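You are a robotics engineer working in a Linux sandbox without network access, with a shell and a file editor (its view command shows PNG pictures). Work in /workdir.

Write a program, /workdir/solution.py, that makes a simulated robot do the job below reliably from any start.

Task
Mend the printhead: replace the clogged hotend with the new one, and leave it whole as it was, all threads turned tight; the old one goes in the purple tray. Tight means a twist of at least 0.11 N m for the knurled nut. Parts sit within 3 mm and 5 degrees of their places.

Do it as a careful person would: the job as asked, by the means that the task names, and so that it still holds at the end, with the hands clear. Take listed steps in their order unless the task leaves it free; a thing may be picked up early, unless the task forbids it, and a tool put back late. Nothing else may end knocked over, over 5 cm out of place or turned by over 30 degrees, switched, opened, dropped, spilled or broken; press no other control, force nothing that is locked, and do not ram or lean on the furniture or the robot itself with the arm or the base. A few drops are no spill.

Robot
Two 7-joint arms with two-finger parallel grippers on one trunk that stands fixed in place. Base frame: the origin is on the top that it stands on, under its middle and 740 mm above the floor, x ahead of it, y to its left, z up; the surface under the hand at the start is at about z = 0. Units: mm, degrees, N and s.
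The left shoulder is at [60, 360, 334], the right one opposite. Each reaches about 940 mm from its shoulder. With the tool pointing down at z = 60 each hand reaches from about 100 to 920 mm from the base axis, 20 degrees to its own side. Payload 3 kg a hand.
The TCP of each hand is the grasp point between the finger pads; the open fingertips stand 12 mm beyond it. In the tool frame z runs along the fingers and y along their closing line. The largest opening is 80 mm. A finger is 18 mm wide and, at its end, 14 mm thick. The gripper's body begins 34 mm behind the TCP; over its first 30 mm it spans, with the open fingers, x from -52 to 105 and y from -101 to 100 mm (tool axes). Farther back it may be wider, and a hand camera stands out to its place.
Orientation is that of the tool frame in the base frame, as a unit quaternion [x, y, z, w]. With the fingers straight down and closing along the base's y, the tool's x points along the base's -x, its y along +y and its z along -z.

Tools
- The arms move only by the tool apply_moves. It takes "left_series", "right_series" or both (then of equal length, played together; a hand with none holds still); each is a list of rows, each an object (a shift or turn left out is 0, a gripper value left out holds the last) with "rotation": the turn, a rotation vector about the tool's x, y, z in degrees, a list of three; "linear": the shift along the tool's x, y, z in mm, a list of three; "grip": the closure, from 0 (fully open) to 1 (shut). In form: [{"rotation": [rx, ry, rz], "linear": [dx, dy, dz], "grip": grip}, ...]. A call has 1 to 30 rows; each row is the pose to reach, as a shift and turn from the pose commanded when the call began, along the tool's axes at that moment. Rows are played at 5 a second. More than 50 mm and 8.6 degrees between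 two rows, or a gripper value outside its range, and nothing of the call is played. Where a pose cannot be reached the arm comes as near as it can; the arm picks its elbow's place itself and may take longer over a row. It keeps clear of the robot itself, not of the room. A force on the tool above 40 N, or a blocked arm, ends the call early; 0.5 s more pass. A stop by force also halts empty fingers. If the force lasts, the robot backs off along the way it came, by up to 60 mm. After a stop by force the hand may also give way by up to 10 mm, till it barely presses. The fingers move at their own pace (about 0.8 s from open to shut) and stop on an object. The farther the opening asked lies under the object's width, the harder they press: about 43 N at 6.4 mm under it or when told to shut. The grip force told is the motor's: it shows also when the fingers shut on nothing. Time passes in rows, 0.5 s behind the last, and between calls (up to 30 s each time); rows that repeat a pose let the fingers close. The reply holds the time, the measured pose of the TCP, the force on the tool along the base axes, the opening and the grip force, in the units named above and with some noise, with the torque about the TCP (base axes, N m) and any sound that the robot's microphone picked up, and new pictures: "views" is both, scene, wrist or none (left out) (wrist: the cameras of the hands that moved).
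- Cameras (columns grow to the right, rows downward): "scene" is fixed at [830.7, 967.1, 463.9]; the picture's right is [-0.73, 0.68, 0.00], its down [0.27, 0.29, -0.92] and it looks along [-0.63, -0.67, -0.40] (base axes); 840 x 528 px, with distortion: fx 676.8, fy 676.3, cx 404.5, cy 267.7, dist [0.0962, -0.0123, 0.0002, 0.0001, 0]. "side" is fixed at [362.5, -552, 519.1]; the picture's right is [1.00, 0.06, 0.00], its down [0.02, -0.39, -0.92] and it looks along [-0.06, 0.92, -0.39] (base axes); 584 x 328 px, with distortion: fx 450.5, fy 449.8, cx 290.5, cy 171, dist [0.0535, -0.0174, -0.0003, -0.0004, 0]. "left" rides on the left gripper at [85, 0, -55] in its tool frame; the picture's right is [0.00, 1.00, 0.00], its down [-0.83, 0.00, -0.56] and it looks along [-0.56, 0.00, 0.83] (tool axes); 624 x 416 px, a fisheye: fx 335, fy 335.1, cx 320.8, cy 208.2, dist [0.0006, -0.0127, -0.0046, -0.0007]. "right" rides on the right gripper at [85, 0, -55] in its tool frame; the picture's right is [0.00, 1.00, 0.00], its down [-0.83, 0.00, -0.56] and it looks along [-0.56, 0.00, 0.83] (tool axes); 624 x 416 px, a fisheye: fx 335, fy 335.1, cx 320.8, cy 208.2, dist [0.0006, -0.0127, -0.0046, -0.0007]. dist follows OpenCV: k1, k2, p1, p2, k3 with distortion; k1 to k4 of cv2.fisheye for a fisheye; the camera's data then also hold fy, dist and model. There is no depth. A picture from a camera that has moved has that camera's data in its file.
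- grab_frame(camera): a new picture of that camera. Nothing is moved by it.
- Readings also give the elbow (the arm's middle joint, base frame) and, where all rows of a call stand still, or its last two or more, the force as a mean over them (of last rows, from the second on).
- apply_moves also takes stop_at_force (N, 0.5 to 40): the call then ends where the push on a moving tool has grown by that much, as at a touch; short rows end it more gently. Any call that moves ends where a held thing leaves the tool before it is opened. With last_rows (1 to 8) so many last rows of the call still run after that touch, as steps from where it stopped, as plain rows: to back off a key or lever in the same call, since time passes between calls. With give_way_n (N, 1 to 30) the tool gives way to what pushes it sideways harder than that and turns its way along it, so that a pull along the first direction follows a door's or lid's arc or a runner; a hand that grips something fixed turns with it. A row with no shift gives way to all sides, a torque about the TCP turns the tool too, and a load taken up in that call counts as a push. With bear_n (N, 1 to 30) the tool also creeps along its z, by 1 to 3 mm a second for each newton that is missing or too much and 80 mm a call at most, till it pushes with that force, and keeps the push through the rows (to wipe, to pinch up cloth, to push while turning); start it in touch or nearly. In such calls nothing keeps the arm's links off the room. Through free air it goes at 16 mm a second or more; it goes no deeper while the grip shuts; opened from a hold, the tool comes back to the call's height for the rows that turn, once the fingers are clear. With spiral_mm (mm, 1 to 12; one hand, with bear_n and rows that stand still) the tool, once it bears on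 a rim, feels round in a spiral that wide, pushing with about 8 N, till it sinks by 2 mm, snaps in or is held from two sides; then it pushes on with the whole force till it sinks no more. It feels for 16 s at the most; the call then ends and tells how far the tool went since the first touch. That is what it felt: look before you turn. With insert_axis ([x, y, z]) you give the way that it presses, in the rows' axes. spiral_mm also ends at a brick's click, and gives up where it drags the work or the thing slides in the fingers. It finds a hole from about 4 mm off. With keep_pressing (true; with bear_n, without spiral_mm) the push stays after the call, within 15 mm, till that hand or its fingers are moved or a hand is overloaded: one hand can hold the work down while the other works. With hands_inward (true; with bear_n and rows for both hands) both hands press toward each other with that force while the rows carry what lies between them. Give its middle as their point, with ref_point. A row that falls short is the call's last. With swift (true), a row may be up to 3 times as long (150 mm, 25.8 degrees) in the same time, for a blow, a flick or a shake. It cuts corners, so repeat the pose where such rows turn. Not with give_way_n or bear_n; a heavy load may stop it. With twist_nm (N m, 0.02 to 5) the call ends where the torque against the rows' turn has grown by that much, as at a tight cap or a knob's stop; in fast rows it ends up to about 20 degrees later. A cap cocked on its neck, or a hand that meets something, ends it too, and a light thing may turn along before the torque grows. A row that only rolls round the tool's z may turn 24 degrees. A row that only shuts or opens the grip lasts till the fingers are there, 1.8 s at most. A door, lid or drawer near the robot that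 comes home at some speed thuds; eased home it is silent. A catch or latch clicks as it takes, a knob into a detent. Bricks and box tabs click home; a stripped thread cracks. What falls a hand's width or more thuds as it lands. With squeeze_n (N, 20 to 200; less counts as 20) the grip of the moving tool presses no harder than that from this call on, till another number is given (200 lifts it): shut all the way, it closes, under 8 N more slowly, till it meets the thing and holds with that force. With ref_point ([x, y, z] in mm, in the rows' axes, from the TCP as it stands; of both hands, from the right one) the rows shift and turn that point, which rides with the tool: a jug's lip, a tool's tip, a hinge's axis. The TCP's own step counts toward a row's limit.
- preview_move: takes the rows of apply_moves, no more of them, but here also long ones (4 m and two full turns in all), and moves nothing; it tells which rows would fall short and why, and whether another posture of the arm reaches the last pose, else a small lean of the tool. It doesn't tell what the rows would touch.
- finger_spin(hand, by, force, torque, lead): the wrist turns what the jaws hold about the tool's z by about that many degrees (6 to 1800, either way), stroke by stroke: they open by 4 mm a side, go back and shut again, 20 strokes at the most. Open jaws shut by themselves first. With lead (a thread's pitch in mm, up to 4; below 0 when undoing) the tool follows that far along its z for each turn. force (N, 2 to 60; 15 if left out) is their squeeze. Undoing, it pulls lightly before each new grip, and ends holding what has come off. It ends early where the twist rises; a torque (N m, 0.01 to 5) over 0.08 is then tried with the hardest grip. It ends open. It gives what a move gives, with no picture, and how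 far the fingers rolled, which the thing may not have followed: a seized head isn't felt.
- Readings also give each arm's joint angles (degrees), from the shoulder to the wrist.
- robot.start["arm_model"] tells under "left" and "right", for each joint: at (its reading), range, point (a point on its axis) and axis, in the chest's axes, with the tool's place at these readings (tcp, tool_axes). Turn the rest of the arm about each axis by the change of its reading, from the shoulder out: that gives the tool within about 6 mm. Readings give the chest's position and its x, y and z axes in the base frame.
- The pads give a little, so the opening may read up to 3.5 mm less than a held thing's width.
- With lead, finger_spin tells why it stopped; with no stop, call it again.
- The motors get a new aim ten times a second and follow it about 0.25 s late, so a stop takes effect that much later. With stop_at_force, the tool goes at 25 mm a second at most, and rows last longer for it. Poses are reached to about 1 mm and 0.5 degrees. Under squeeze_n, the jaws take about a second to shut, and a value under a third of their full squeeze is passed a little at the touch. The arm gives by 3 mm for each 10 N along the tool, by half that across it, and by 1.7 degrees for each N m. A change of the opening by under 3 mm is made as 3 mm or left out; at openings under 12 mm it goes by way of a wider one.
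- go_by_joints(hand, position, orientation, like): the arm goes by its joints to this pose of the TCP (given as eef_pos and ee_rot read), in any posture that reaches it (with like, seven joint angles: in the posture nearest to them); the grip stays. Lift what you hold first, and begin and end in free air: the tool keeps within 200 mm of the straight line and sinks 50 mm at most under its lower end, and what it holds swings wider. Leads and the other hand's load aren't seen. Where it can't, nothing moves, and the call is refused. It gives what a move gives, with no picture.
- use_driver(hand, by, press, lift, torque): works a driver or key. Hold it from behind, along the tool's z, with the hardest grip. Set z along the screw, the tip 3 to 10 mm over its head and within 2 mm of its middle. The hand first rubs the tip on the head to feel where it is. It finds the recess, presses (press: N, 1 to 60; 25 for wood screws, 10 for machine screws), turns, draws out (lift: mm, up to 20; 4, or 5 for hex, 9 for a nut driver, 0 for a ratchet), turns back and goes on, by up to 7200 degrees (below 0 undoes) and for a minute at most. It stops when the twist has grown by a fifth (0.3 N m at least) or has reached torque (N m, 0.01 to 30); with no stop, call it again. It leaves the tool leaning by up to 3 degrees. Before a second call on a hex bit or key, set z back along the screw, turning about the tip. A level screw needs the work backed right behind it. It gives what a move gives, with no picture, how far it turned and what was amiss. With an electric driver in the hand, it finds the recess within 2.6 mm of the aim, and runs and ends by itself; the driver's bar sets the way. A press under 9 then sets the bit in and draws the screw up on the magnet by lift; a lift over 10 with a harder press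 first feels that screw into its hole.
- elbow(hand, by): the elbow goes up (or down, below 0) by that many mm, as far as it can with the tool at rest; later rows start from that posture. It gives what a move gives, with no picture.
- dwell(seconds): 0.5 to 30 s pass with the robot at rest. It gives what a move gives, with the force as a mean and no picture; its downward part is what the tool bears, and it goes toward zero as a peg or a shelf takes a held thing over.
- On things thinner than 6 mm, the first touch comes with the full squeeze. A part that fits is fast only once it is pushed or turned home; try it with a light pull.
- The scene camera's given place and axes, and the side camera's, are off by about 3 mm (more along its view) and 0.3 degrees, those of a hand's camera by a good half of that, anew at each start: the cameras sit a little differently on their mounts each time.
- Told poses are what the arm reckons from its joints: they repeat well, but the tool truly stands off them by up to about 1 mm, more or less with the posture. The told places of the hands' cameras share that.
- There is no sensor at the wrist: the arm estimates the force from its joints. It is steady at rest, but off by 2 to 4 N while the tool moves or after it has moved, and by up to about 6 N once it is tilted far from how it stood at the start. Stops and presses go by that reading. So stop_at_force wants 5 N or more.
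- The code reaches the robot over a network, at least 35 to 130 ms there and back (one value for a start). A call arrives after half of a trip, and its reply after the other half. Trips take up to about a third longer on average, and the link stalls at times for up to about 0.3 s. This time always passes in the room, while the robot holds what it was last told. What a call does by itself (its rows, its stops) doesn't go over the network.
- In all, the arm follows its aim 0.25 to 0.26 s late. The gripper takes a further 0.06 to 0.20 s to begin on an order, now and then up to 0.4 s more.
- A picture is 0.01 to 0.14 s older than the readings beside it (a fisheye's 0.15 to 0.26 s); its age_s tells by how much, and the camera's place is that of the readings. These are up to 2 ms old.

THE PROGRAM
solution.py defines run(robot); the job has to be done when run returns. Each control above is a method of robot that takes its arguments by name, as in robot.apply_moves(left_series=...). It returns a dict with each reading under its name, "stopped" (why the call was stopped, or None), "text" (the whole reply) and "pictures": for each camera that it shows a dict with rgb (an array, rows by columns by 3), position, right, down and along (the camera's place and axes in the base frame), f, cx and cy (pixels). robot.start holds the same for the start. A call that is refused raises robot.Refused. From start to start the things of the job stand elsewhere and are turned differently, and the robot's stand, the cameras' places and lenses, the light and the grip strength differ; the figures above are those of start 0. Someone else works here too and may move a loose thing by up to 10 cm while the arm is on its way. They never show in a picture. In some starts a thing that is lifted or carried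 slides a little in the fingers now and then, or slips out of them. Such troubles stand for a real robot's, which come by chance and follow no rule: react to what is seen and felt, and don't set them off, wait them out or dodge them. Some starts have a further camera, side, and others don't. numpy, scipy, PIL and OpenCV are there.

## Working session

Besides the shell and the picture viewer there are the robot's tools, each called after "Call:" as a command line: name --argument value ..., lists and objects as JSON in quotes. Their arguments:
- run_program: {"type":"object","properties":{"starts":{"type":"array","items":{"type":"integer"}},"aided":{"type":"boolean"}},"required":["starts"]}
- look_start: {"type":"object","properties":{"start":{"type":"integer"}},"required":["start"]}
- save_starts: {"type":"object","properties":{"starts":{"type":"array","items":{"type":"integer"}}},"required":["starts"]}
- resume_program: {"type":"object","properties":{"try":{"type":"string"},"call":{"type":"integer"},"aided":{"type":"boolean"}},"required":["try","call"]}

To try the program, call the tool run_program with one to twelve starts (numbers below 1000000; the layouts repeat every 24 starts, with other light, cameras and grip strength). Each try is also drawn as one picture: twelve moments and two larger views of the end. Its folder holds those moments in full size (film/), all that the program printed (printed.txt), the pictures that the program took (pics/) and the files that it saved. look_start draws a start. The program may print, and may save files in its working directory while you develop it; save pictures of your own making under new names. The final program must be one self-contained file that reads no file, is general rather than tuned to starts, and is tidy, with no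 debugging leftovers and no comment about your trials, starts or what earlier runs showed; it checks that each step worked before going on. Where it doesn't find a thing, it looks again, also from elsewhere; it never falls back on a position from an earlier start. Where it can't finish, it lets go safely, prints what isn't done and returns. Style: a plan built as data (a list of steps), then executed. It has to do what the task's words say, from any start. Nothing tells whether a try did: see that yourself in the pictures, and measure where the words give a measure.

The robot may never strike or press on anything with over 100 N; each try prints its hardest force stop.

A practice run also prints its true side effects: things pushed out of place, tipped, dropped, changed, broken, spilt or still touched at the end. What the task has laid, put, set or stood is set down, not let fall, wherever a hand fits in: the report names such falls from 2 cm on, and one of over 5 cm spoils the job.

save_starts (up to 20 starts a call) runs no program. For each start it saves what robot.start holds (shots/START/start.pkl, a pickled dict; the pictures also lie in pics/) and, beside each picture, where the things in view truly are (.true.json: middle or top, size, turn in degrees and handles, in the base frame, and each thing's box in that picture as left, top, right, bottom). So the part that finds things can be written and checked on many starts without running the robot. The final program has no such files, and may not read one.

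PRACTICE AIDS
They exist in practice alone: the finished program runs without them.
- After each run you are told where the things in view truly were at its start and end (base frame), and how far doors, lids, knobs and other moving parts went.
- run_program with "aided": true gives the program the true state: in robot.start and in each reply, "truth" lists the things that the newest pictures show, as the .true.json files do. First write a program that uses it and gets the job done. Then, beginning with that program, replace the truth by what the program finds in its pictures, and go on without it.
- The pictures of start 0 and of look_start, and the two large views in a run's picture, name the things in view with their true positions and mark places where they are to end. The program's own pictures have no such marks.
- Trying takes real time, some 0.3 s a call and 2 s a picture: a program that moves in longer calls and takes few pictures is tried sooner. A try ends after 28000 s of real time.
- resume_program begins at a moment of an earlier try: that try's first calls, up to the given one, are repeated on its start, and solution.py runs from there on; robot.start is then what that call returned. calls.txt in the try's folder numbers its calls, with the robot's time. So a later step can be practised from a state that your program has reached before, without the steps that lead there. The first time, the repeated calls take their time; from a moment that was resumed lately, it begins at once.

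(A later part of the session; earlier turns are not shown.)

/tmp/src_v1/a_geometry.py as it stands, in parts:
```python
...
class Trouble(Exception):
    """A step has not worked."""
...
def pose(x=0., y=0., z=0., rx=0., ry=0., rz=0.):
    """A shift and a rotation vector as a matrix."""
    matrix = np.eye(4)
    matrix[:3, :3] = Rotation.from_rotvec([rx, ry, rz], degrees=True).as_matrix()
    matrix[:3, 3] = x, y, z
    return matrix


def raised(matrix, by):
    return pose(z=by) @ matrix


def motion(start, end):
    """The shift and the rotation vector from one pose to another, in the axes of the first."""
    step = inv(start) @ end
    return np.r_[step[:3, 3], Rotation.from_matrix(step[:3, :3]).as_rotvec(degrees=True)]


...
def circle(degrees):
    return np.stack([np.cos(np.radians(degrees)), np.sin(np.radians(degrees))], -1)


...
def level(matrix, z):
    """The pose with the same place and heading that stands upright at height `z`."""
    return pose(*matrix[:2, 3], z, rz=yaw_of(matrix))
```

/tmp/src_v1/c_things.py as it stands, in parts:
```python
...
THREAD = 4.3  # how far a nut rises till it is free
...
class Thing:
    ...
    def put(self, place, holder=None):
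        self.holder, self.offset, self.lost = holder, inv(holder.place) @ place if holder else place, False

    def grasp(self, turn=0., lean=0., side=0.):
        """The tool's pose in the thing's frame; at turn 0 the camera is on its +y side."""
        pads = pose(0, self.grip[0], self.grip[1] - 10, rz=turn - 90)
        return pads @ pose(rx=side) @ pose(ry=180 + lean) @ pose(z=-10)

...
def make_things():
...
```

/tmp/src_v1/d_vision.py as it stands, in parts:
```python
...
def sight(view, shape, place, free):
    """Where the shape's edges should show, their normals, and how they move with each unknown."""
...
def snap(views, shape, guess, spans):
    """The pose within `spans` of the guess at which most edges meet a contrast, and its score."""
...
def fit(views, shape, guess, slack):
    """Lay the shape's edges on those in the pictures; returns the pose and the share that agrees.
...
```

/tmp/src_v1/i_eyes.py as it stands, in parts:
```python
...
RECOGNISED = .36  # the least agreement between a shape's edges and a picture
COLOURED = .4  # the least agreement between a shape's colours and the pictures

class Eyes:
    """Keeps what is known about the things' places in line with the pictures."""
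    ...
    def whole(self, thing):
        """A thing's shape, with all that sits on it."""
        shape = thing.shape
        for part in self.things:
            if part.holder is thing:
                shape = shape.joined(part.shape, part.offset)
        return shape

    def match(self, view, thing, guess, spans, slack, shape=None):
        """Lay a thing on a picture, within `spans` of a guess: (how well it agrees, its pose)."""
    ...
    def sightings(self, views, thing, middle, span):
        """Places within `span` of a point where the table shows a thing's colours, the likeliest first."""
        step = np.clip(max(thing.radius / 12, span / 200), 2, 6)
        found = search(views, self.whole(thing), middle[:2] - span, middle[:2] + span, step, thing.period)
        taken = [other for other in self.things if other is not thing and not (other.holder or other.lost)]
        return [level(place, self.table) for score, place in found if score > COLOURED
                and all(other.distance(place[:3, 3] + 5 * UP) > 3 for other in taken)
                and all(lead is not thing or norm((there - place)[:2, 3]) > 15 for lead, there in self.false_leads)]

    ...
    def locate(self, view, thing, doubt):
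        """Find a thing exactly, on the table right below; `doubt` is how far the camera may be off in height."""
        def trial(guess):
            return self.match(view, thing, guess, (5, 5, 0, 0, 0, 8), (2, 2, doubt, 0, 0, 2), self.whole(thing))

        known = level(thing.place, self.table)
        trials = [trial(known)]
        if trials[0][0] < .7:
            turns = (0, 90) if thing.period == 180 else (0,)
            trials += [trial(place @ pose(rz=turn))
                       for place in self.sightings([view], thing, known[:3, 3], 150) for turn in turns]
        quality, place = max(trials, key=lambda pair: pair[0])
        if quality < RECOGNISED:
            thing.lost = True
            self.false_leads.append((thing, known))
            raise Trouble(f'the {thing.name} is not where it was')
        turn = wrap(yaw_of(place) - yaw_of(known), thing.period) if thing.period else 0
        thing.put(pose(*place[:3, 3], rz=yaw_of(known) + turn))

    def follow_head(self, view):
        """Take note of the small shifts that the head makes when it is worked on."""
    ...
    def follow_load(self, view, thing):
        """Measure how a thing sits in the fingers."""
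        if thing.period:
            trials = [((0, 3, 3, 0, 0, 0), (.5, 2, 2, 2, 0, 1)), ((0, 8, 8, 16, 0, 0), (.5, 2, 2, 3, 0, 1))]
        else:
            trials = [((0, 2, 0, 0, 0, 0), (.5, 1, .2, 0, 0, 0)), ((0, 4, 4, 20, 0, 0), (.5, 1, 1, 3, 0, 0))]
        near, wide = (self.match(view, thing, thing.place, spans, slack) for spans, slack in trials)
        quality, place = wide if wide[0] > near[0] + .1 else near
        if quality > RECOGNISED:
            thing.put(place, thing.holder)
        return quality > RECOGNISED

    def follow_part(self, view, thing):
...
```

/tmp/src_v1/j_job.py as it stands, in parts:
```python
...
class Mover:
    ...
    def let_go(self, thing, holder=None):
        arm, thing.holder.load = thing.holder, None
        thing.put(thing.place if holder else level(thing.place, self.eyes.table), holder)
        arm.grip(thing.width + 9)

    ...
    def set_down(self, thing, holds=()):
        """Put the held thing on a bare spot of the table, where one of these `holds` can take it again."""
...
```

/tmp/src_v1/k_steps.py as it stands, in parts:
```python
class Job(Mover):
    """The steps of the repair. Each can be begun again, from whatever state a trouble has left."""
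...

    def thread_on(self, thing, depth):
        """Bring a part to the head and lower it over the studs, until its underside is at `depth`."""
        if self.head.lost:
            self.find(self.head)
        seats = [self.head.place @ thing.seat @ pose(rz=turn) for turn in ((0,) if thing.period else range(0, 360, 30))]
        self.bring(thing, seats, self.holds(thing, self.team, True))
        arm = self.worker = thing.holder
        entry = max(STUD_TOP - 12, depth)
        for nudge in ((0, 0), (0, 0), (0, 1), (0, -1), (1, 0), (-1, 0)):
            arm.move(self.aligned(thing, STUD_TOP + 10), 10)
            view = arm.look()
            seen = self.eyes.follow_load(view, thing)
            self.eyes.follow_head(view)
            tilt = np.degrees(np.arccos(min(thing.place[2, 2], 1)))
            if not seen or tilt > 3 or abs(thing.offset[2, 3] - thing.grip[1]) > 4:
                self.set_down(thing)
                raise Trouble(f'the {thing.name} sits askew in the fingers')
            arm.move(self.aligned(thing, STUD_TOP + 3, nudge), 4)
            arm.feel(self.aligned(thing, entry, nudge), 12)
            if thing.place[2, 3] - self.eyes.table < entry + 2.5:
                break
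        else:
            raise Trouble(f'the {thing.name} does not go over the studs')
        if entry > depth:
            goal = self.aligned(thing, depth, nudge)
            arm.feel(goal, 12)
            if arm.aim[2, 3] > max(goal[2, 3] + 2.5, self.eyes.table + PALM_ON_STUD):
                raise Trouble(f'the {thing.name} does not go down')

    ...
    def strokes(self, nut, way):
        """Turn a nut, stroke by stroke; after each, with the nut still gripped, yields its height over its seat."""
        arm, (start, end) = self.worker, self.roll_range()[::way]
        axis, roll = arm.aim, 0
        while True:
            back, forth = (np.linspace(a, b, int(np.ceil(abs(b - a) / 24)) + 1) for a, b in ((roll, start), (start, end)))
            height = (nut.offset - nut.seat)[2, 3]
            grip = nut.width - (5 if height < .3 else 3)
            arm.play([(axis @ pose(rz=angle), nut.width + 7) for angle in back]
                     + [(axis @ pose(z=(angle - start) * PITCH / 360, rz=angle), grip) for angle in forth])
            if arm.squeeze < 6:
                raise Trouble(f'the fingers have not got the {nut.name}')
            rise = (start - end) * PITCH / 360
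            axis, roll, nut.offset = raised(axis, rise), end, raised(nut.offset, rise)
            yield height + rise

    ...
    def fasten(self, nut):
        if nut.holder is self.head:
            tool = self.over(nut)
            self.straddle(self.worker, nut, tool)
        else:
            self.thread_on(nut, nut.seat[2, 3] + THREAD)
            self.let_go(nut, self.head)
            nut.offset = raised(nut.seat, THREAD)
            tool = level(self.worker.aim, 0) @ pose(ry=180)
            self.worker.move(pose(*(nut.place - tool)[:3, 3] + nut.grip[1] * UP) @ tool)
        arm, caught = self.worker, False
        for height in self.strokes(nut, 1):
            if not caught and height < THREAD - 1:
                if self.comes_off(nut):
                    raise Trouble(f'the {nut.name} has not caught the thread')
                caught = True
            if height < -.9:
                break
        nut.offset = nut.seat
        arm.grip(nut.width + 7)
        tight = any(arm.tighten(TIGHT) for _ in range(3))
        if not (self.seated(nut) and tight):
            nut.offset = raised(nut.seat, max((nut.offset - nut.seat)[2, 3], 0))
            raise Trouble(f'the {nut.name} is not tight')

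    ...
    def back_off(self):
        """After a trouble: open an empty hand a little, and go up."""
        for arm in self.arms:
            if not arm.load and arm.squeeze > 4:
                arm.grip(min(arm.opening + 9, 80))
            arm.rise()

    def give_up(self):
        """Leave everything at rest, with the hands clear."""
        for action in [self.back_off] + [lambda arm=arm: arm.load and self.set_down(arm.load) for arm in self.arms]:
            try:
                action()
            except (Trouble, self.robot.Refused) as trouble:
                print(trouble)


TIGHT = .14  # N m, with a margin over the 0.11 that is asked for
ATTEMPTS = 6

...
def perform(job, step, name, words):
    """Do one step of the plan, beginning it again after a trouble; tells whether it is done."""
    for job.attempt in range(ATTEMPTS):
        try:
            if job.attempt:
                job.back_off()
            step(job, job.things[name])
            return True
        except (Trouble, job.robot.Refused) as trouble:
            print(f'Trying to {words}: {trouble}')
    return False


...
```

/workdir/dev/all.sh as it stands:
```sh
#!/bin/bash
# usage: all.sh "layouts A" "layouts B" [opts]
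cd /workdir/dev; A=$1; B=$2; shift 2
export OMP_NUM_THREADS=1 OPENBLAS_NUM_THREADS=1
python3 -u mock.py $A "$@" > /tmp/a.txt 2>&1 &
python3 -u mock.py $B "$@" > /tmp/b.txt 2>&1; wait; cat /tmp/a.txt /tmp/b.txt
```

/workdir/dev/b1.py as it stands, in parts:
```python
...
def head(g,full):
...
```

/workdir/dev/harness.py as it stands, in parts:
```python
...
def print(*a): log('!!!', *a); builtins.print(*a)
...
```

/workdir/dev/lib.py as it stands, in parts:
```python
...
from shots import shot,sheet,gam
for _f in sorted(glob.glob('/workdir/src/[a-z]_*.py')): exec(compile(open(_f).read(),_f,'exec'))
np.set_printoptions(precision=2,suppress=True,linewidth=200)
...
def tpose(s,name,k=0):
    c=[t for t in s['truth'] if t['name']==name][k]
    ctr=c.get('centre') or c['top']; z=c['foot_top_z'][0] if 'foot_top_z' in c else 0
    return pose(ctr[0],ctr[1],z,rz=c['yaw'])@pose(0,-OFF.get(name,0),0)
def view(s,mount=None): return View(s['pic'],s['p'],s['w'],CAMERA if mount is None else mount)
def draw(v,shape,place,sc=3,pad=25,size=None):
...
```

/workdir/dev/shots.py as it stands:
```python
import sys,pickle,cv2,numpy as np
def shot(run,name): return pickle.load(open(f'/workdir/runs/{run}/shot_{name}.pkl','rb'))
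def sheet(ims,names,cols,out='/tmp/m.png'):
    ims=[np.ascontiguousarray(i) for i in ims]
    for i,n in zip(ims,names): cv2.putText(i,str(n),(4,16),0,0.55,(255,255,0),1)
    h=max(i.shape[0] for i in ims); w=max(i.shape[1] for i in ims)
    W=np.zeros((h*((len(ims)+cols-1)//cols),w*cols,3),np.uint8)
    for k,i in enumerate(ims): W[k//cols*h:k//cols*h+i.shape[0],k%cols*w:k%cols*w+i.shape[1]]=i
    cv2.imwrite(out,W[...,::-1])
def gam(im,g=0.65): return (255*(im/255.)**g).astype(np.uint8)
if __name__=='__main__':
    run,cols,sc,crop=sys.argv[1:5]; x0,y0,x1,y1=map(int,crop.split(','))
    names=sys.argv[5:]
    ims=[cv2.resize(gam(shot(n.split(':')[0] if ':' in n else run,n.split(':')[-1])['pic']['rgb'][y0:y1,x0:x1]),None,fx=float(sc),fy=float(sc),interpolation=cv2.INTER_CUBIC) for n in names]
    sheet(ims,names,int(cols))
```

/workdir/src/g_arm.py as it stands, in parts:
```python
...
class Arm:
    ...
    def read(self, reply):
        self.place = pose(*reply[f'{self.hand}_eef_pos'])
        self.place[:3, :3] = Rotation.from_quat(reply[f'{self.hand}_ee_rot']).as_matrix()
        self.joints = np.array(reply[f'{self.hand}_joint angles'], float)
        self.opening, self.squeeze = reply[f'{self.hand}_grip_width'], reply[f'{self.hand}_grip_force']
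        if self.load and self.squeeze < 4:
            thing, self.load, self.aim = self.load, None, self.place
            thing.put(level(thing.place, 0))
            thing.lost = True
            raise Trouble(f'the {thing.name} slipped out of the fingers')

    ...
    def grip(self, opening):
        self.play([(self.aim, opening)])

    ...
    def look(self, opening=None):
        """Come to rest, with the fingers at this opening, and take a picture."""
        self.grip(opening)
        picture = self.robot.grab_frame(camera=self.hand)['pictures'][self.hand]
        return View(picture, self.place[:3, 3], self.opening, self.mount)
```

```bash
cd /workdir/runs; cat 017_start*/log.txt | grep '  match' | python3 -c "
import sys,re,collections
d=collections.defaultdict(list)
for l in sys.stdin:
    m=re.match(r'\s+match (\S+) (.*) q (\S+)',l); d[m[1],m[2]].append(m[3][1:] if m[3][0]=='0' else m[3])
for k in sorted(d): print(k,' '.join(d[k][:40]))
"; grep -n "==== step" 017_start148/log.txt
```

```text
('<genexpr>', 'clamp') .94 .94 .82 .83 .77 .80
('<genexpr>', 'duct') .80 .80 .80 .78 .73 .73
('<genexpr>', 'fan') .78 .78 .78 .78 .70 .70
('<genexpr>', 'front nut') .70 .85 .65 .67
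('<genexpr>', 'grille') .95 .95 .92 .92 .91 .91
('<genexpr>', 'new hotend') .58 .58 .63 .63 .39 .41
('<genexpr>', 'rear nut') .50 .62 .44 .54 .46 .52
('<genexpr>', 'shroud') .87 .88 .75 .75 .74 .72
('discard', 'old hotend') .56 .65 .67
('follow_head', 'carriage') .64 .86 .98 .98 .96 .98 .88 .98 .96 .97 .89 .91 .96 .96 .96 .96 .97 .97 .96 .97 .81 .81 .81 .84 .83 .82 .77 .78 .92 .90 .92 .96 .80 .91 .89 .87 .75 .74 .91 .92
('follow_part', 'clamp') .86 .80 .86
('follow_part', 'duct') .83 .71 .82
('follow_part', 'fan') .83 .86 .75
('follow_part', 'front nut') .62 .75
('follow_part', 'grille') .92 .89 .89
('follow_part', 'new hotend') .59 .73 .73
('follow_part', 'rear nut') .52 .75
('follow_part', 'shroud') .86 .75 .80
('trial', 'carriage') .45 .78 .77 .79 .61 .85 .80 .80 .83 .51 .82 .78 .75 .16 .21 .05 .24
('trial', 'clamp') .98 1.00 .95 .70 .69 .10 .98 .99
('trial', 'duct') .88 .85 .86 .83 .87 .81
('trial', 'fan') .90 .89 .83 .88 .89 .92
('trial', 'front nut') .75 .72 .64 .69 .62 .52 .83
('trial', 'grille') .94 .98 .97 .98 1.00 .95
('trial', 'new hotend') .34 .69 .70 .68 .52 .65 .78 .72
('trial', 'rear nut') .71 .71 .81 .58 .52 .77 .77
('trial', 'shroud') .95 .98 .80 .76 .91 .96
('trial', 'tray') .93 .64 .11 .19 .88
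1:==== step 0 find the things after call 0 clock 0.0 real 0
33:==== step 1 measure the head after call 30 clock 42.2 real 128
51:==== step 2 undo the front nut after call 42 clock 68.8 real 199
79:==== step 3 undo the rear nut after call 72 clock 144.4 real 677
112:==== step 4 take off the grille after call 107 clock 231.3 real 1459
133:==== step 5 take off the fan after call 129 clock 256.9 real 1528
154:==== step 6 take off the shroud after call 151 clock 283.1 real 1590
175:==== step 7 take off the cooling duct after call 173 clock 309.4 real 1655
196:==== step 8 take off the neck clamp after call 195 clock 337.4 real 1744
218:==== step 9 put the clogged hotend in the purple tray after call 218 clock 367.8 real 1830
245:==== step 10 put in the new hotend after call 242 clock 397.8 real 1908
276:==== step 11 put on the neck clamp after call 268 clock 431.4 real 2006
308:==== step 12 put on the cooling duct after call 294 clock 460.6 real 2109
336:==== step 13 put on the shroud after call 319 clock 489.4 real 2184
364:==== step 14 put on the fan after call 344 clock 515.4 real 2244
392:==== step 15 put on the grille after call 369 clock 542.0 real 2311
420:==== step 16 turn the rear nut tight after call 394 clock 566.3 real 2398
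465:==== step 17 turn the front nut tight after call 436 clock 685.9 real 3640
515:==== step 18 take the hands away after call 481 clock 803.6 real 4448
```

```bash
cd /workdir/runs; awk '/==== step 16/,0' 017_start145/log.txt | cut -c1-230 | head -40
```

```text
==== step 16 turn the rear nut tight after call 436 clock 715.6 real 2772
438 717.7  0+ 1s l rise<travel<approach [ 587.4 -231.5  155.3] n2 e[-0.1  0.2 -0.3] F [0 0 0] w 59.2 0.1 [49 60 -1 50  1 69 71]
439 721.2  0+ 5s l swing<travel<approach [ 515.4 -134.8  155.2] e[ 0.  -0.2  0.2] F [0 0 1] w 59.2 0.0 [ 48  33  -1  98   0  48 -44]
441 722.5  0+ 2s l move<visit<pick [ 515.9 -134.8   52.6] n3 e[-0.2  0.5 -0.6] F [1 0 2] w 34.2 0.1 [ 47  44   0  97   0  39 -44]
442 723.2  0+ 1s l grip<look<visit [ 515.6 -134.4   52.1] n1 e[ 0.2  0.2 -0.1] F [0 0 1] w 34.2 0.2 [ 47  44   0  97   0  39 -44]
      pic 47 look<visit<pick
        match trial rear nut q 0.71 [ 0.16 -0.24  0.07  0.    0.   -0.  ] true d[-0.4 -0.8] dz 0.2 dyaw -0.0 tilt 0
444 724.1  0+ 2s l move<straddle<pick [ 515.6 -134.4   52.1] n1 e[ 0.4 -0.  -0.1] F [0 0 1] w 34.2 0.1 [ 47  44   0  97   0  39 -44]
445 727.1  0+ 7s l feel<straddle<pick [ 515.6 -135.1   14.4] n12 e[-0.3 -0.  -0.2] F [0 0 2] w 34.2 0.0 [ 47  48   0  95   0  36 -43]
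446 728.3  0+ 3s l grip<close_on<pick [ 515.6 -135.2   14.5] n1 e[-0.4 -0.  -0.3] F [0 0 2] w 17.1 16.4 [ 47  48   0  95   0  36 -43]
448 730.1  0+ 5s l rise<pick<bring [ 515.4 -134.5  155. ] n6 e[ 0.3 -0.2  0. ] F [0 1 0] w 17.1 16.9 [ 48  33   0  98   0  48 -44]
449 733.0  0+11s l swing<travel<approach [ 576.4 -257.8  155.3] e[-0.2 -0.1  0.3] dq[-1.  0.  3. -1. -3.  1.  1.] F [0 0 1] w 17.1 16.4 [  52   69   -6   34    5   77 -108]
451 734.3  0+ 3s l move<thread_on<fasten [ 576.4 -257.6  126.1] n3 e[-0.1 -0.2 -0.7] F [0 1 1] w 17.1 15.7 [  52   70   -5   37    5   73 -108]
452 735.0  0+ 3s l grip<look<thread_on [ 576.3 -257.5  125.3] n1 e[-0.2 -0.3  0.1] F [0 0 1] w 17.1 17.4 [  52   70   -5   37    5   73 -108]
      pic 48 look<thread_on<fasten
        match <genexpr> rear nut q 0.50 [ 0.03 -0.09 -0.03 -0.   -0.   -0.  ] true d[-0.3 -0.4] dz -0.1 dyaw 0.0 tilt 0
        match <genexpr> rear nut q 0.62 [ 0.16 -3.46 -2.26 -1.12 -0.   -0.  ] true d[-3.4 -1.8] dz -2.3 dyaw -0.0 tilt 0
        match follow_head carriage q 0.81 [-0.24  0.03  0.    0.    0.   -0.07] true d[-0.5 -0.9] dz 0.1 dyaw -0.0 tilt 0
454 736.2  0+ 3s l move<thread_on<fasten [ 579.4 -256.6  120.4] n2 e[-0.4  0.   0.3] F [0 0 0] w 17.1 17.4 [  52   72   -5   33    5   74 -108]
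455 737.6  0+ 9s l feel<thread_on<fasten [ 579.8 -257.   115.3] n4 e[-0.2  0.5 -2.3] F [-1  1  4] w 17.1 17.2 [  52   73   -5   33    5   74 -108]
456 738.6  0+14s l grip<let_go<fasten [ 579.6 -257.   113. ] n1 e[-0.3  0.5 -0. ] F [0 1 1] w 27.0 0.1 [  52   73   -5   33    5   74 -108]
457 739.4  0+ 1s l move<fasten<_run_code [ 576.8 -257.5  110.7] n1 e[-0.1 -0.3 -0.3] F [0 1 1] w 27.0 0.0 [  52   72   -5   36    5   72 -108]
   PREVIEW reachable<roll_range<strokes 16 left hand would fall short: row 16 (row 16: joint 7 at its end (1 is at the shoulder); short by 0.0 mm and 55.0 degrees; another posture of the arm reaches the last pose)
460 744.7  0+13s l strokes<fasten<_run_code [ 577.2 -257.7  110.5] n20 e[ 0.1 -0.2 -0.6] F [1 0 1] w 15.1 0.0 [  49   72    2   35   -3   73 -167]
!!! Trying to turn the rear nut tight: the fingers have not got the rear nut
462 745.7  0+ 2s l rise<back_off<_run_code [ 576.8 -258.   155.1] n2 e[-0.   0.3 -0.1] F [0 0 0] w 15.1 0.0 [  49   69    3   34   -3   76 -166]
464 746.8  0+ 2s l move<over<fasten [ 576.9 -258.   133.1] n1 e[ 0.1  0.3 -1. ] F [1 0 1] w 15.1 0.0 [  49   70    3   36   -3   74 -166]
465 747.8  0+ 2s l grip<look<over [ 576.6 -258.1  132.4] n1 e[-0.1  0.5 -0.3] F [1 0 0] w 26.1 0.1 [  49   70    3   36   -3   74 -166]
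      pic 49 look<over<fasten
        match follow_head carriage q 0.81 [0.17 0.49 0.   0.   0.   0.26] true d[-0.9 -1. ] dz 0.1 dyaw 0.2 tilt 0
467 748.7  0+ 2s l move<straddle<fasten [ 576.6 -258.   132.3] n1 e[ 0.1  0.1 -0.2] F [1 0 0] w 26.1 0.0 [  49   70    3   36   -3   74 -166]
468 751.1  0+ 4s l feel<straddle<fasten [ 576.4 -257.9  110.2] n9 e[-0.1  0.2  0.2] F [0 1 1] w 26.1 0.0 [  49   72    3   36   -3   72 -166]
   PREVIEW reachable<roll_range<strokes 21 left hand would fall short: row 16, 17, 18, 19, 20, 21 (row 16: joint 7 at its end (1 is at the shoulder); short by 0.0 mm and 115.0 degrees; another posture of the arm reaches the last p
470 755.9  0+ 8s l strokes<fasten<_run_code [ 576.7 -258.1  110.6] n18 e[ 0.2  0.2 -0.6] F [1 0 1] w 15.1 0.1 [  49   72    3   36   -3   72 -166]
!!! Trying to turn the rear nut tight: the fingers have not got the rear nut
472 757.0  0+ 2s l rise<back_off<_run_code [ 576.4 -257.9  154.4] n2 e[-0.1  0.2  0.6] F [0 0 0] w 15.1 0.1 [  49   69    3   35   -3   76 -166]
474 758.2  0+ 1s l move<over<fasten [ 576.9 -257.1  131.9] n1 e[-0.2 -0.8  0.2] F [ 0 -1  1] w 15.1 0.0 [  49   70    3   36   -4   74 -166]
475 759.2  0+ 1s l grip<look<over [ 575.9 -257.9  132. ] n1 e[-0.5  0.5  0.1] F [0 0 0] w 26.1 0.1 [  49   69    3   37   -4   74 -166]
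      pic 50 look<over<fasten
        match follow_head carriage q 0.81 [ 0.21 -0.09  0.    0.    0.    0.05] true d[-0.9 -0.8] dz 0.1 dyaw 0.3 tilt 0
```

```bash
cd /workdir/runs; for r in 145 148 149; do grep -B1 "genexpr> .* nut" 017_start$r/log.txt | grep pic | sed "s/^/$r /"; done; cd ..; cat dev/v2.py | head -30
```

```text
145       pic 48 look<thread_on<fasten
148       pic 47 look<thread_on<fasten
148       pic 50 look<thread_on<fasten
149       pic 48 look<thread_on<fasten
149       pic 51 look<thread_on<fasten
from lib import *
th=make_things(); ims=[]; names=[]
for run,n in (('145',30),('148',29),('149',30),('149',29)):
    s=shot('017_start'+run,n); v=view(s,s['mount']); P=tpose(s,'new hotend'); nm=['new hotend']
    im=draw(v,th[nm[0]].shape,P,size=400); ims.append(im); names.append(run)
    px=sight(v,th[nm[0]].shape,P,[0])[0]; x0,y0=np.maximum(px.min(0)-25,0).astype(int); x1,y1=(px.max(0)+25).astype(int)
    ims.append(cv2.resize(gam(v.picture['rgb'][y0:y1,x0:x1]),im.shape[1::-1],interpolation=cv2.INTER_CUBIC)); names.append(n)
sheet(ims,names,4)
```

```bash
cd /workdir/dev; cat > v3.py <<'E'
from lib import *
th=make_things(); ims=[]; names=[]; ims2=[]
for run,n in (('145',48),('148',47),('148',50),('149',48),('149',51)):
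    s=shot('017_start'+run,n); v=view(s,s['mount']); st=s['state']['things']
    nm=[k for k,(h,o,l) in st.items() if h in('left','right')][0]; T=pose(*s['p']); T[:3,:3]=s['R']; P=T@st[nm][1]
    im=draw(v,th[nm].shape,P,size=330,pad=30); ims.append(im); names.append(run+nm)
    px=sight(v,th[nm].shape,P,[0])[0]; x0,y0=np.maximum(px.min(0)-30,0).astype(int); x1,y1=(px.max(0)+30).astype(int)
    ims2.append(cv2.resize(gam(v.picture['rgb'][y0:y1,x0:x1]),im.shape[1::-1],interpolation=cv2.INTER_CUBIC))
sheet(ims+ims2,names*2,5)
E
python3 v3.py
```

```text
(no output)
```

View /tmp/m.png

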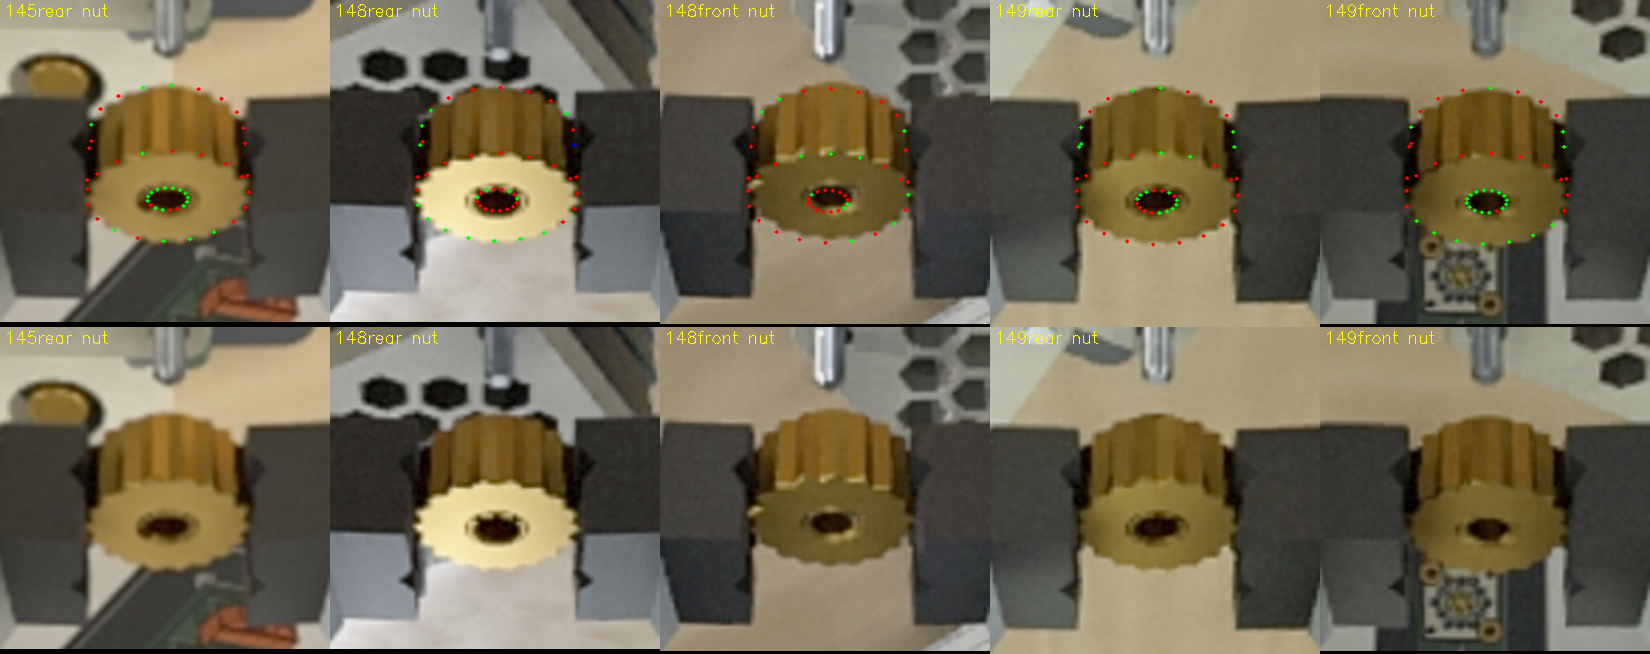

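```bash
cd /workdir; rm -rf /tmp/src_v2; cp -r src /tmp/src_v2; python3 - <<'E'
import re
def sub(f,a,b):
    p='/workdir/src/'+f; s=open(p).read(); assert s.count(a)==1,(f,a,s.count(a)); open(p,'w').write(s.replace(a,b))
sub('i_eyes.py','COLOURED = .4 ','COLOURED = .33 ')
sub('i_eyes.py','''        known = level(thing.place, self.table)
        trials = [trial(known)]
        if trials[0][0] < .7:
            turns = (0, 90) if thing.period == 180 else (0,)
            trials += [trial(place @ pose(rz=turn))
                       for place in self.sightings([view], thing, known[:3, 3], 150) for turn in turns]
        quality, place = max(trials, key=lambda pair: pair[0])
''','''        def best(guesses):
            return max([(quality, place), *map(trial, guesses)], key=lambda pair: pair[0])

        known = level(thing.place, self.table)
        quality, place = trial(known)
        if quality < .7:
            turns = (0, 90) if thing.period == 180 else (0,)
            sighted = self.sightings([view], thing, known[:3, 3], 150)
            quality, place = best(there @ pose(rz=turn) for there in sighted for turn in turns)
        if quality < .5:
            quality, place = best(pose(*8 * way) @ known for way in circle(np.arange(0, 360, 60)))
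        if quality < .7:
            quality, place = best([level(place, self.table)])
''')
sub('i_eyes.py','''                and all(lead is not thing or norm((there - place)[:2, 3]) > 15 for lead, there in self.false_leads)]''',
'''                and sum(lead is thing and norm((there - place)[:2, 3]) < 15 for lead, there in self.false_leads) < 2]''')
sub('i_eyes.py','''        """Measure how a thing sits in the fingers."""
        if thing.period:
            trials = [((0, 3, 3, 0, 0, 0), (.5, 2, 2, 2, 0, 1)), ((0, 8, 8, 16, 0, 0), (.5, 2, 2, 3, 0, 1))]
        else:
            trials = [((0, 2, 0, 0, 0, 0), (.5, 1, .2, 0, 0, 0)), ((0, 4, 4, 20, 0, 0), (.5, 1, 1, 3, 0, 0))]
        near, wide = (self.match(view, thing, thing.place, spans, slack) for spans, slack in trials)
        quality, place = wide if wide[0] > near[0] + .1 else near
        if quality > RECOGNISED:
            thing.put(place, thing.holder)
        return quality > RECOGNISED
''','''        """Measure how a thing sits in the fingers; tells whether it sits well enough to go on the head."""
        if thing.period:
            near = self.match(view, thing, thing.place, (0, 3, 3, 0, 0, 0), (.5, 2, 2, 2, 0, 1))
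            wide = self.match(view, thing, thing.place, (0, 8, 8, 16, 0, 0), (.5, 2, 2, 3, 0, 1))
            quality, place = wide if wide[0] > near[0] + .15 else near
        else:
            quality, place = self.match(view, thing, thing.place, (0, 6, 0, 0, 0, 0), (.5, 1, .2, 0, 0, 0))
        if quality < .8 * RECOGNISED:
            return False
        thing.put(place, thing.holder)
        x, _, z = thing.offset[:3, 3]
        upright = thing.offset[2, 2] < -np.cos(np.radians(3))
        return upright and abs(z - thing.grip[1]) < 4 and (thing.period or abs(x) < 1.5)
''')
sub('k_steps.py','''            seen = self.eyes.follow_load(view, thing)
            self.eyes.follow_head(view)
            tilt = np.degrees(np.arccos(min(thing.place[2, 2], 1)))
            if not seen or tilt > 3 or abs(thing.offset[2, 3] - thing.grip[1]) > 4:
                self.set_down(thing)
                raise Trouble(f'the {thing.name} sits askew in the fingers')
''','''            self.check_load(view, thing)
            self.eyes.follow_head(view)
''')
sub('k_steps.py','''    def thread_on(self, thing, depth):''','''    def check_load(self, view, thing):
        """Set a part down, to take it anew, if it has shifted in the fingers."""
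        if not self.eyes.follow_load(view, thing):
            self.set_down(thing)
            raise Trouble(f'the {thing.name} sat askew in the fingers')

    def thread_on(self, thing, depth):''')
sub('k_steps.py','''            self.let_go(nut, self.head)
            nut.offset = raised(nut.seat, THREAD)
''','''            self.check_load(self.worker.look(), nut)
            self.let_go(nut, self.head)
            nut.offset = raised(nut.seat, THREAD)
''')
sub('k_steps.py','''            if arm.squeeze < 6:
                raise Trouble(f'the fingers have not got the {nut.name}')
''','''            if arm.squeeze < 4:
                nut.lose()
                raise Trouble(f'the {nut.name} is not on its stud')
''')
sub('k_steps.py','''            thing.put(level(thing.place, 0))
            thing.lost = True
''','''            thing.lose()
''')
sub('g_arm.py','''            thing.put(level(thing.place, 0))
            thing.lost = True
''','''            thing.lose()
''')
sub('c_things.py','''    def grasp(self, turn''','''    def lose(self):
        """Take note that the thing has to be looked for, on the table under the place where it was."""
        self.put(level(self.place, 0))
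        self.lost = True

    def grasp(self, turn''')
sub('k_steps.py','''        for action in [self.back_off] + [lambda arm=arm: arm.load and self.set_down(arm.load) for arm in self.arms]:
            try:
                action()
            except (Trouble, self.robot.Refused) as trouble:
                print(trouble)
''','''        perform(self, Job.empty_hands, 'carriage', 'set down what the hands hold')
        perform(self, Job.withdraw, 'carriage', 'take the hands away')
''')
sub('k_steps.py','''    def give_up(self):''','''    def empty_hands(self, _):
        self.back_off()
        for arm in self.arms:
            if arm.load:
                self.set_down(arm.load)

    def give_up(self):''')
sub('k_steps.py','except (Trouble, job.robot.Refused) as trouble:','except Exception as trouble:')
sub('k_steps.py','ATTEMPTS = 6','ATTEMPTS = 8')
E
cd dev; cat > v4.py <<'E'
from lib import *
for run,n in (('145',48),('148',47),('148',50),('149',48),('149',51)):
    s=shot('017_start'+run,n); v=view(s,s['mount']); st=s['state']['things']; th=make_things(); E=Eyes(th)
    nm=[k for k,(h,o,l) in st.items() if h in('left','right')][0]; T=pose(*s['p']); T[:3,:3]=s['R']; P=T@st[nm][1]
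    out=[]
    for d in ((0,0,0),(0,2,0),(0,-2,0),(0,4,0),(0,0,2),(0,0,-1.5)):
        q,p=E.match(v,th[nm],P@pose(*d),(0,6,0,0,0,0),(.5,1,.2,0,0,0)); out.append('%.2f %s'%(q,motion(P@pose(*d),p)[1].round(1)))
    print(run,n,st[nm][1][:3,3],out)
s=shot('017_start164',7); print(s['state']['things']['carriage'][1][:3,3])
E
python3 v4.py; grep -A12 "step 1 " ../runs/017_start164/log.txt | cut -c1-200
```

```text
145 48 [ 0.43 -0.01 14.35] ['0.48 -0.1', '0.50 -2.1', '0.50 1.9', '0.50 -4.1', '0.40 2.1', '0.65 -2.3']
148 47 [-0.86  0.15 13.66] ['0.44 -0.1', '0.44 -2.1', '0.42 1.6', '0.42 -4.4', '0.30 3.1', '0.46 -2.2']
148 50 [-0.45 -0.38 13.98] ['0.68 0.9', '0.70 -1.1', '0.70 2.9', '0.70 -3.1', '0.67 3.9', '0.67 -1.6']
149 48 [ 0.4  -0.03 14.09] ['0.46 -0.2', '0.46 -2.2', '0.54 2.2', '0.46 -4.2', '0.35 2.9', '0.62 -2.0']
149 51 [-0.04 -0.   14.06] ['0.67 -0.3', '0.62 -2.2', '0.65 1.8', '0.53 -4.2', '0.52 2.7', '0.65 -2.4']
[188. -62.   0.]
==== step 1 measure the head after call 29 clock 40.9 real 119
 30  49.5  6+14s r swing<travel<travel [ 518.6 -310.3  438.8] e[ 0.5 -0.6 -0.3] dq[ 7.  0. -7.  0.  0. -0. -0.] F [ 0 -1  2] w 79.9 0.0 [ 11   2  -5  98   0 110   0]
 31  52.5  0+ 8s r swing<travel<travel [ 408.4 -678.1  451.9] e[0.3 0.5 0.1] dq[ 4. -0. -4.  0. -0. -0.  0.] F [ 1 -2  1] w 79.9 0.1 [-40  -3  -2 102   0 101   0]
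 32  54.7  0+ 5s r swing<travel<travel [  49.5 -841.4  469. ] e[-0.3  0.4  0.2] dq[ 4. -0. -4.  0. -0. -0.  0.] F [1 1 1] w 79.9 0.1 [-88  -8  -4 106   0  92   0]
 33  57.6  0+ 7s r swing<travel<travel [-315.1 -675.6  489.5] e[ 0.3 -0.6 -0.5] dq[ 5.  0. -4. -0. -1.  0.  1.] F [0 0 0] w 79.9 0.1 [-135  -13   -4  109   -1   83    1]
 34  60.8  0+ 7s l swing<travel<calibrate [ 93.4 869.6 391.9] e[-0.7  0.2 -0.1] F [0 1 2] w 79.9 0.0 [-78  -9  -8 120   0  69 -39]
 35  63.3  0+ 6s l swing<travel<calibrate [487.5 633.5 295.7] e[-0.8 -0.1  0.2] dq[-5.  0.  5.  0.  0.  0. -0.] F [-1  0  1] w 79.9 0.1 [-27  -4  -6 129   2  55 -79]
 36  66.3  0+ 5s l swing<travel<calibrate [512.8 189.4 207. ] e[-0.1 -0.1 -0. ] dq[-19.   0.  19.  -0.  -0.   0.   0.] F [2 0 1] w 79.9 0.0 [  16    0    5  139    2   41 -119]
 37  69.1  0+ 7s l swing<travel<calibrate [188.3 -61.8 131.8] e[ 0.3  0.2 -0.2] dq[-7. -0.  7.  0. -1. -0.  0.] F [0 0 0] w 79.9 0.0 [  85    4  -12  149    2   27 -158]
 38  70.1  0+ 2s l grip<look<calibrate [188.3 -61.7 131.8] n1 e[-0.  -0.4  0.2] F [0 0 0] w 60.1 0.0 [  85    4  -12  149    2   27 -158]
      pic 7 look<calibrate<measure_head
        match trial carriage q 0.16 [-0.35 -1.39 -1.14  0.    0.    3.07] true d[3.8 8.2] dz -1.1 dyaw 0.1 tilt 0
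        sightings carriage []
```

```bash
cd /workdir; sed -i 's/thing.period or abs(x) < 1.5/thing.period or abs(x) < 1.8/' src/i_eyes.py; cd dev; cat > v5.py <<'E'
from lib import *
s=shot('017_start164',7); v=view(s); st=s['state']['things']; H=tpose(s,'head carriage')
rng=np.random.default_rng(0)
for run,n in (('164',7),('145',7),('148',7),('149',7)):
  s=shot('017_start'+run,n); st=s['state']['things']; H=tpose(s,'head carriage'); out=[]
  for k in range(8):
    v=view(s); th=make_things(); E=Eyes(th)
    for nm,(h,o,l) in st.items(): th[nm].holder=th.get(h); th[nm].offset=o; th[nm].lost=l
    d=np.r_[rng.uniform(-11,11,2),0,0,0,rng.uniform(-11,11)]
    th['carriage'].offset=H@pose(*d); t=time.time()
    try: E.locate(v,th['carriage'],3); out.append('%.1f'%np.abs(motion(H,th['carriage'].place)[[0,1,5]]).max())
    except Trouble: out.append('X%s'%d[[0,1,5]].round())
  print(run,out,'%.1fs'%(time.time()-t))
E
python3 v5.py; cat l1.py | head -30
```

```text
164 ['X[  3.  -5. -10.]', 'X[-11.   7.   9.]', 'X[2. 5. 1.]', 'X[ 10.   7. -11.]', 'X[  8. -10.   5.]', 'X[-7.  8.  1.]', 'X[ -4.  -2. -10.]', 'X[-8.  4.  3.]'] 2.6s
145 ['0.9', '0.9', '0.9', '0.9', '0.9', '0.9', '0.9', '0.9'] 0.7s
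148 ['1.1', '1.1', '1.1', '1.1', '1.1', '1.1', '1.1', '1.1'] 0.8s
149 ['1.2', '1.2', '1.2', '1.2', '1.2', '1.2', '1.2', '1.2'] 1.1s
from mock import *
for l in range(24):
    H,N,R=things_true(l); L=leaflets(l); f=lambda P:(lambda d:'r%3.0f b%4.0f'%(norm(d),np.degrees(np.arctan2(d[1],d[0]))))(P[:2,3]-[60,360])
    d=N[:2,3]-[60,360]
    print(l,'head',H[:2,3].round(),round(yaw_of(H)),f(H),'| new',N[:2,3].round(),f(N),'neck dir rel. radial %4.0f'%wrap(yaw_of(N)+90-np.degrees(np.arctan2(d[1],d[0]))),'| tray',R[:2,3].round(),'| leaf',[(x[:2,3].round().tolist(),round(yaw_of(x))) for x in L])
```

```bash
cd /workdir; timeout 570 dev/all.sh "0 2 6 12" "3 7 11 5" 2>&1 | cut -c1-260
```

```text
0 OK  ['left'] sim 796 calls 441 swings 114 pics 58 strokes 42 cpu 94 max 21 leaflet 29 (find the things)
2 FAIL undo the front nut ['left', 'right'] sim 163 calls 111 swings 56 pics 22 strokes 0 cpu 19 max 9 leaflet 38 (measure the head)
      Trying to undo the front nut: the hand has no room to turn x8
6 OK  ['right'] sim 826 calls 470 swings 134 pics 55 strokes 66 cpu 195 max 40 leaflet 36 (put in the new hotend)
      Trying to put on the neck clamp: the right arm finds no way x1
      Trying to put on the neck clamp: the left arm finds no way x1
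      Trying to put on the cooling duct: the right arm finds no way x1
12 OK  ['left', 'right'] sim 900 calls 492 swings 171 pics 60 strokes 44 cpu 121 max 34 leaflet -30 (put in the new hotend)
3 OK  ['left'] sim 808 calls 440 swings 115 pics 57 strokes 42 cpu 87 max 24 leaflet 16 (put in the new hotend)
7 OK  ['left'] sim 841 calls 464 swings 139 pics 57 strokes 42 cpu 171 max 44 leaflet 21 (put in the new hotend)
      Trying to take off the shroud: the left hand does not get down to the shroud x2
11 OK  ['left'] sim 884 calls 498 swings 143 pics 62 strokes 42 cpu 167 max 32 leaflet 23 (put in the new hotend)
      Trying to put on the neck clamp: the left arm fell short x1
      Trying to put on the neck clamp: the left hand does not get down to the clamp x2
      Trying to put on the neck clamp: the clamp sat askew in the fingers x1
5 OK  ['left'] sim 707 calls 382 swings 81 pics 54 strokes 42 cpu 62 max 8 leaflet 51 (put on the cooling duct)
```

```bash
cd /workdir/dev; cat > v6.py <<'E'
from lib import *
s=shot('017_start164',7); st=s['state']['things']; H=tpose(s,'head carriage')
v=view(s); th=make_things(); E=Eyes(th)
for nm,(h,o,l) in st.items(): th[nm].holder=th.get(h); th[nm].offset=o; th[nm].lost=l
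th['carriage'].offset=H; sh=E.whole(th['carriage'])
print(snap([v],sh,H,(5,5,0,0,0,8))[1], fit([v],sh,H,(2,2,3,0,0,2))[1], s['pic'].get('age_s'))
a=draw(v,sh,H,size=900)
sheet([a,cv2.resize(s['pic']['rgb'],None,fx=1.4,fy=1.4)],['',''],2)
E
python3 v6.py
```

```text
0.19485334 0.24407252440725244 0.193
```

View /tmp/m.png

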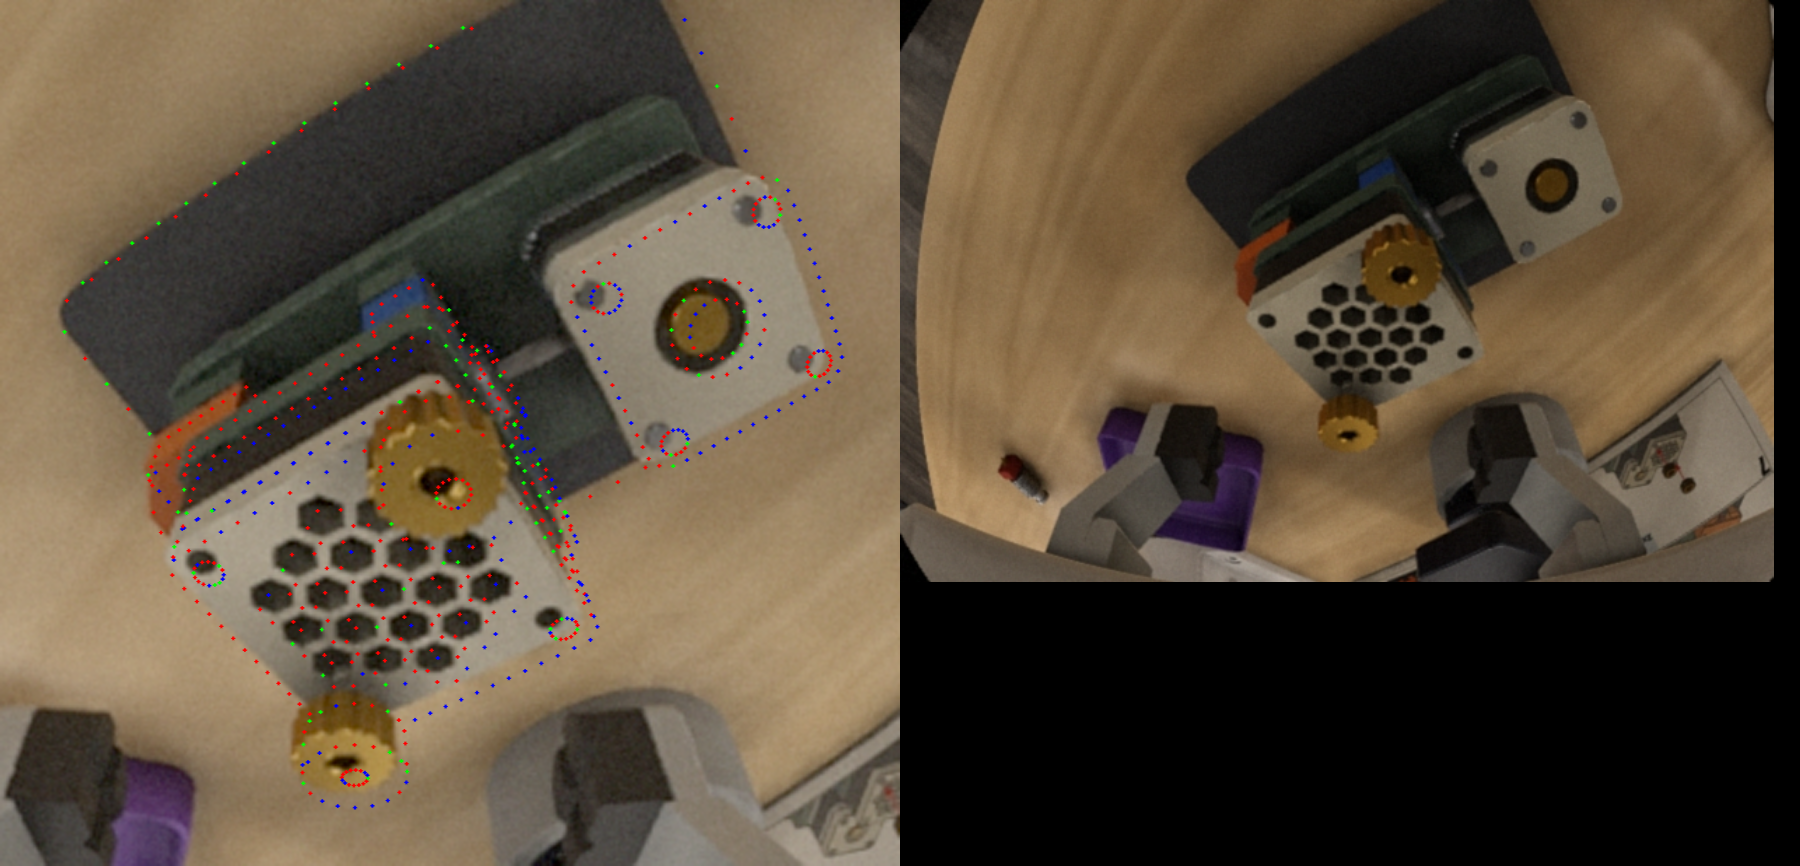

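```bash
cd /workdir/dev; cat > v6.py <<'E'
from lib import *
s=shot('017_start164',7); st=s['state']['things']; H=tpose(s,'head carriage')
v=view(s); th=make_things(); E=Eyes(th)
for nm,(h,o,l) in st.items(): th[nm].holder=th.get(h); th[nm].offset=o; th[nm].lost=l
th['carriage'].offset=H; sh=E.whole(th['carriage'])
for z in (-6,-4,-2,0,2,4):
    t=time.time(); p,sc=snap([v],sh,raised(H,z),(5,5,0,0,0,8)); p2,q=fit([v],sh,p,(2,2,3,0,0,2)); print(z,'%.2f %.2f'%(sc,q),motion(H,p),motion(H,p2),'%.2f'%(time.time()-t))
E
python3 v6.py; grep -h calibrated ../runs/017*/log.txt
```

```text
-6 0.52 0.77 [ 1.25 -1.88 -6.    0.    0.    0.  ] [-0.2  -1.85 -3.84  0.    0.   -0.17] 0.36
-4 1.05 0.77 [-0.   -1.88 -4.    0.    0.    0.  ] [-0.21 -1.85 -3.84  0.    0.   -0.17] 0.34
-2 0.65 0.77 [-1.25 -1.25 -2.    0.    0.    0.  ] [-0.2  -1.85 -3.84  0.    0.   -0.17] 0.27
0 0.19 0.27 [-2.5   1.25  0.    0.    0.    2.29] [-2.2   0.37 -0.86  0.    0.    1.68] 0.30
2 0.15 0.24 [-2.5  -4.38  2.    0.    0.    0.  ] [-2.87 -3.93  2.    0.    0.   -0.13] 0.32
4 0.13 0.26 [-3.75 -2.5   4.    0.    0.    2.29] [-3.68 -2.24  3.71  0.    0.    1.76] 0.31
        calibrated left [-1.27  0.42  0.25 -0.12 -0.09 -0.06] table 0.08 true d[ 0.2 -0.9] dz 0.1 dyaw 0.0 tilt 0
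        calibrated right [ 0.99  0.24 -1.07 -0.02 -0.08  0.13] table 0.07 true d[ 0.2 -0.1] dz 0.1 dyaw -0.3 tilt 0
        calibrated left [-0.75  1.31 -1.11 -0.13  0.05 -0.16] table -0.13 true d[ 0.3 -0.1] dz -0.1 dyaw 0.5 tilt 0
```

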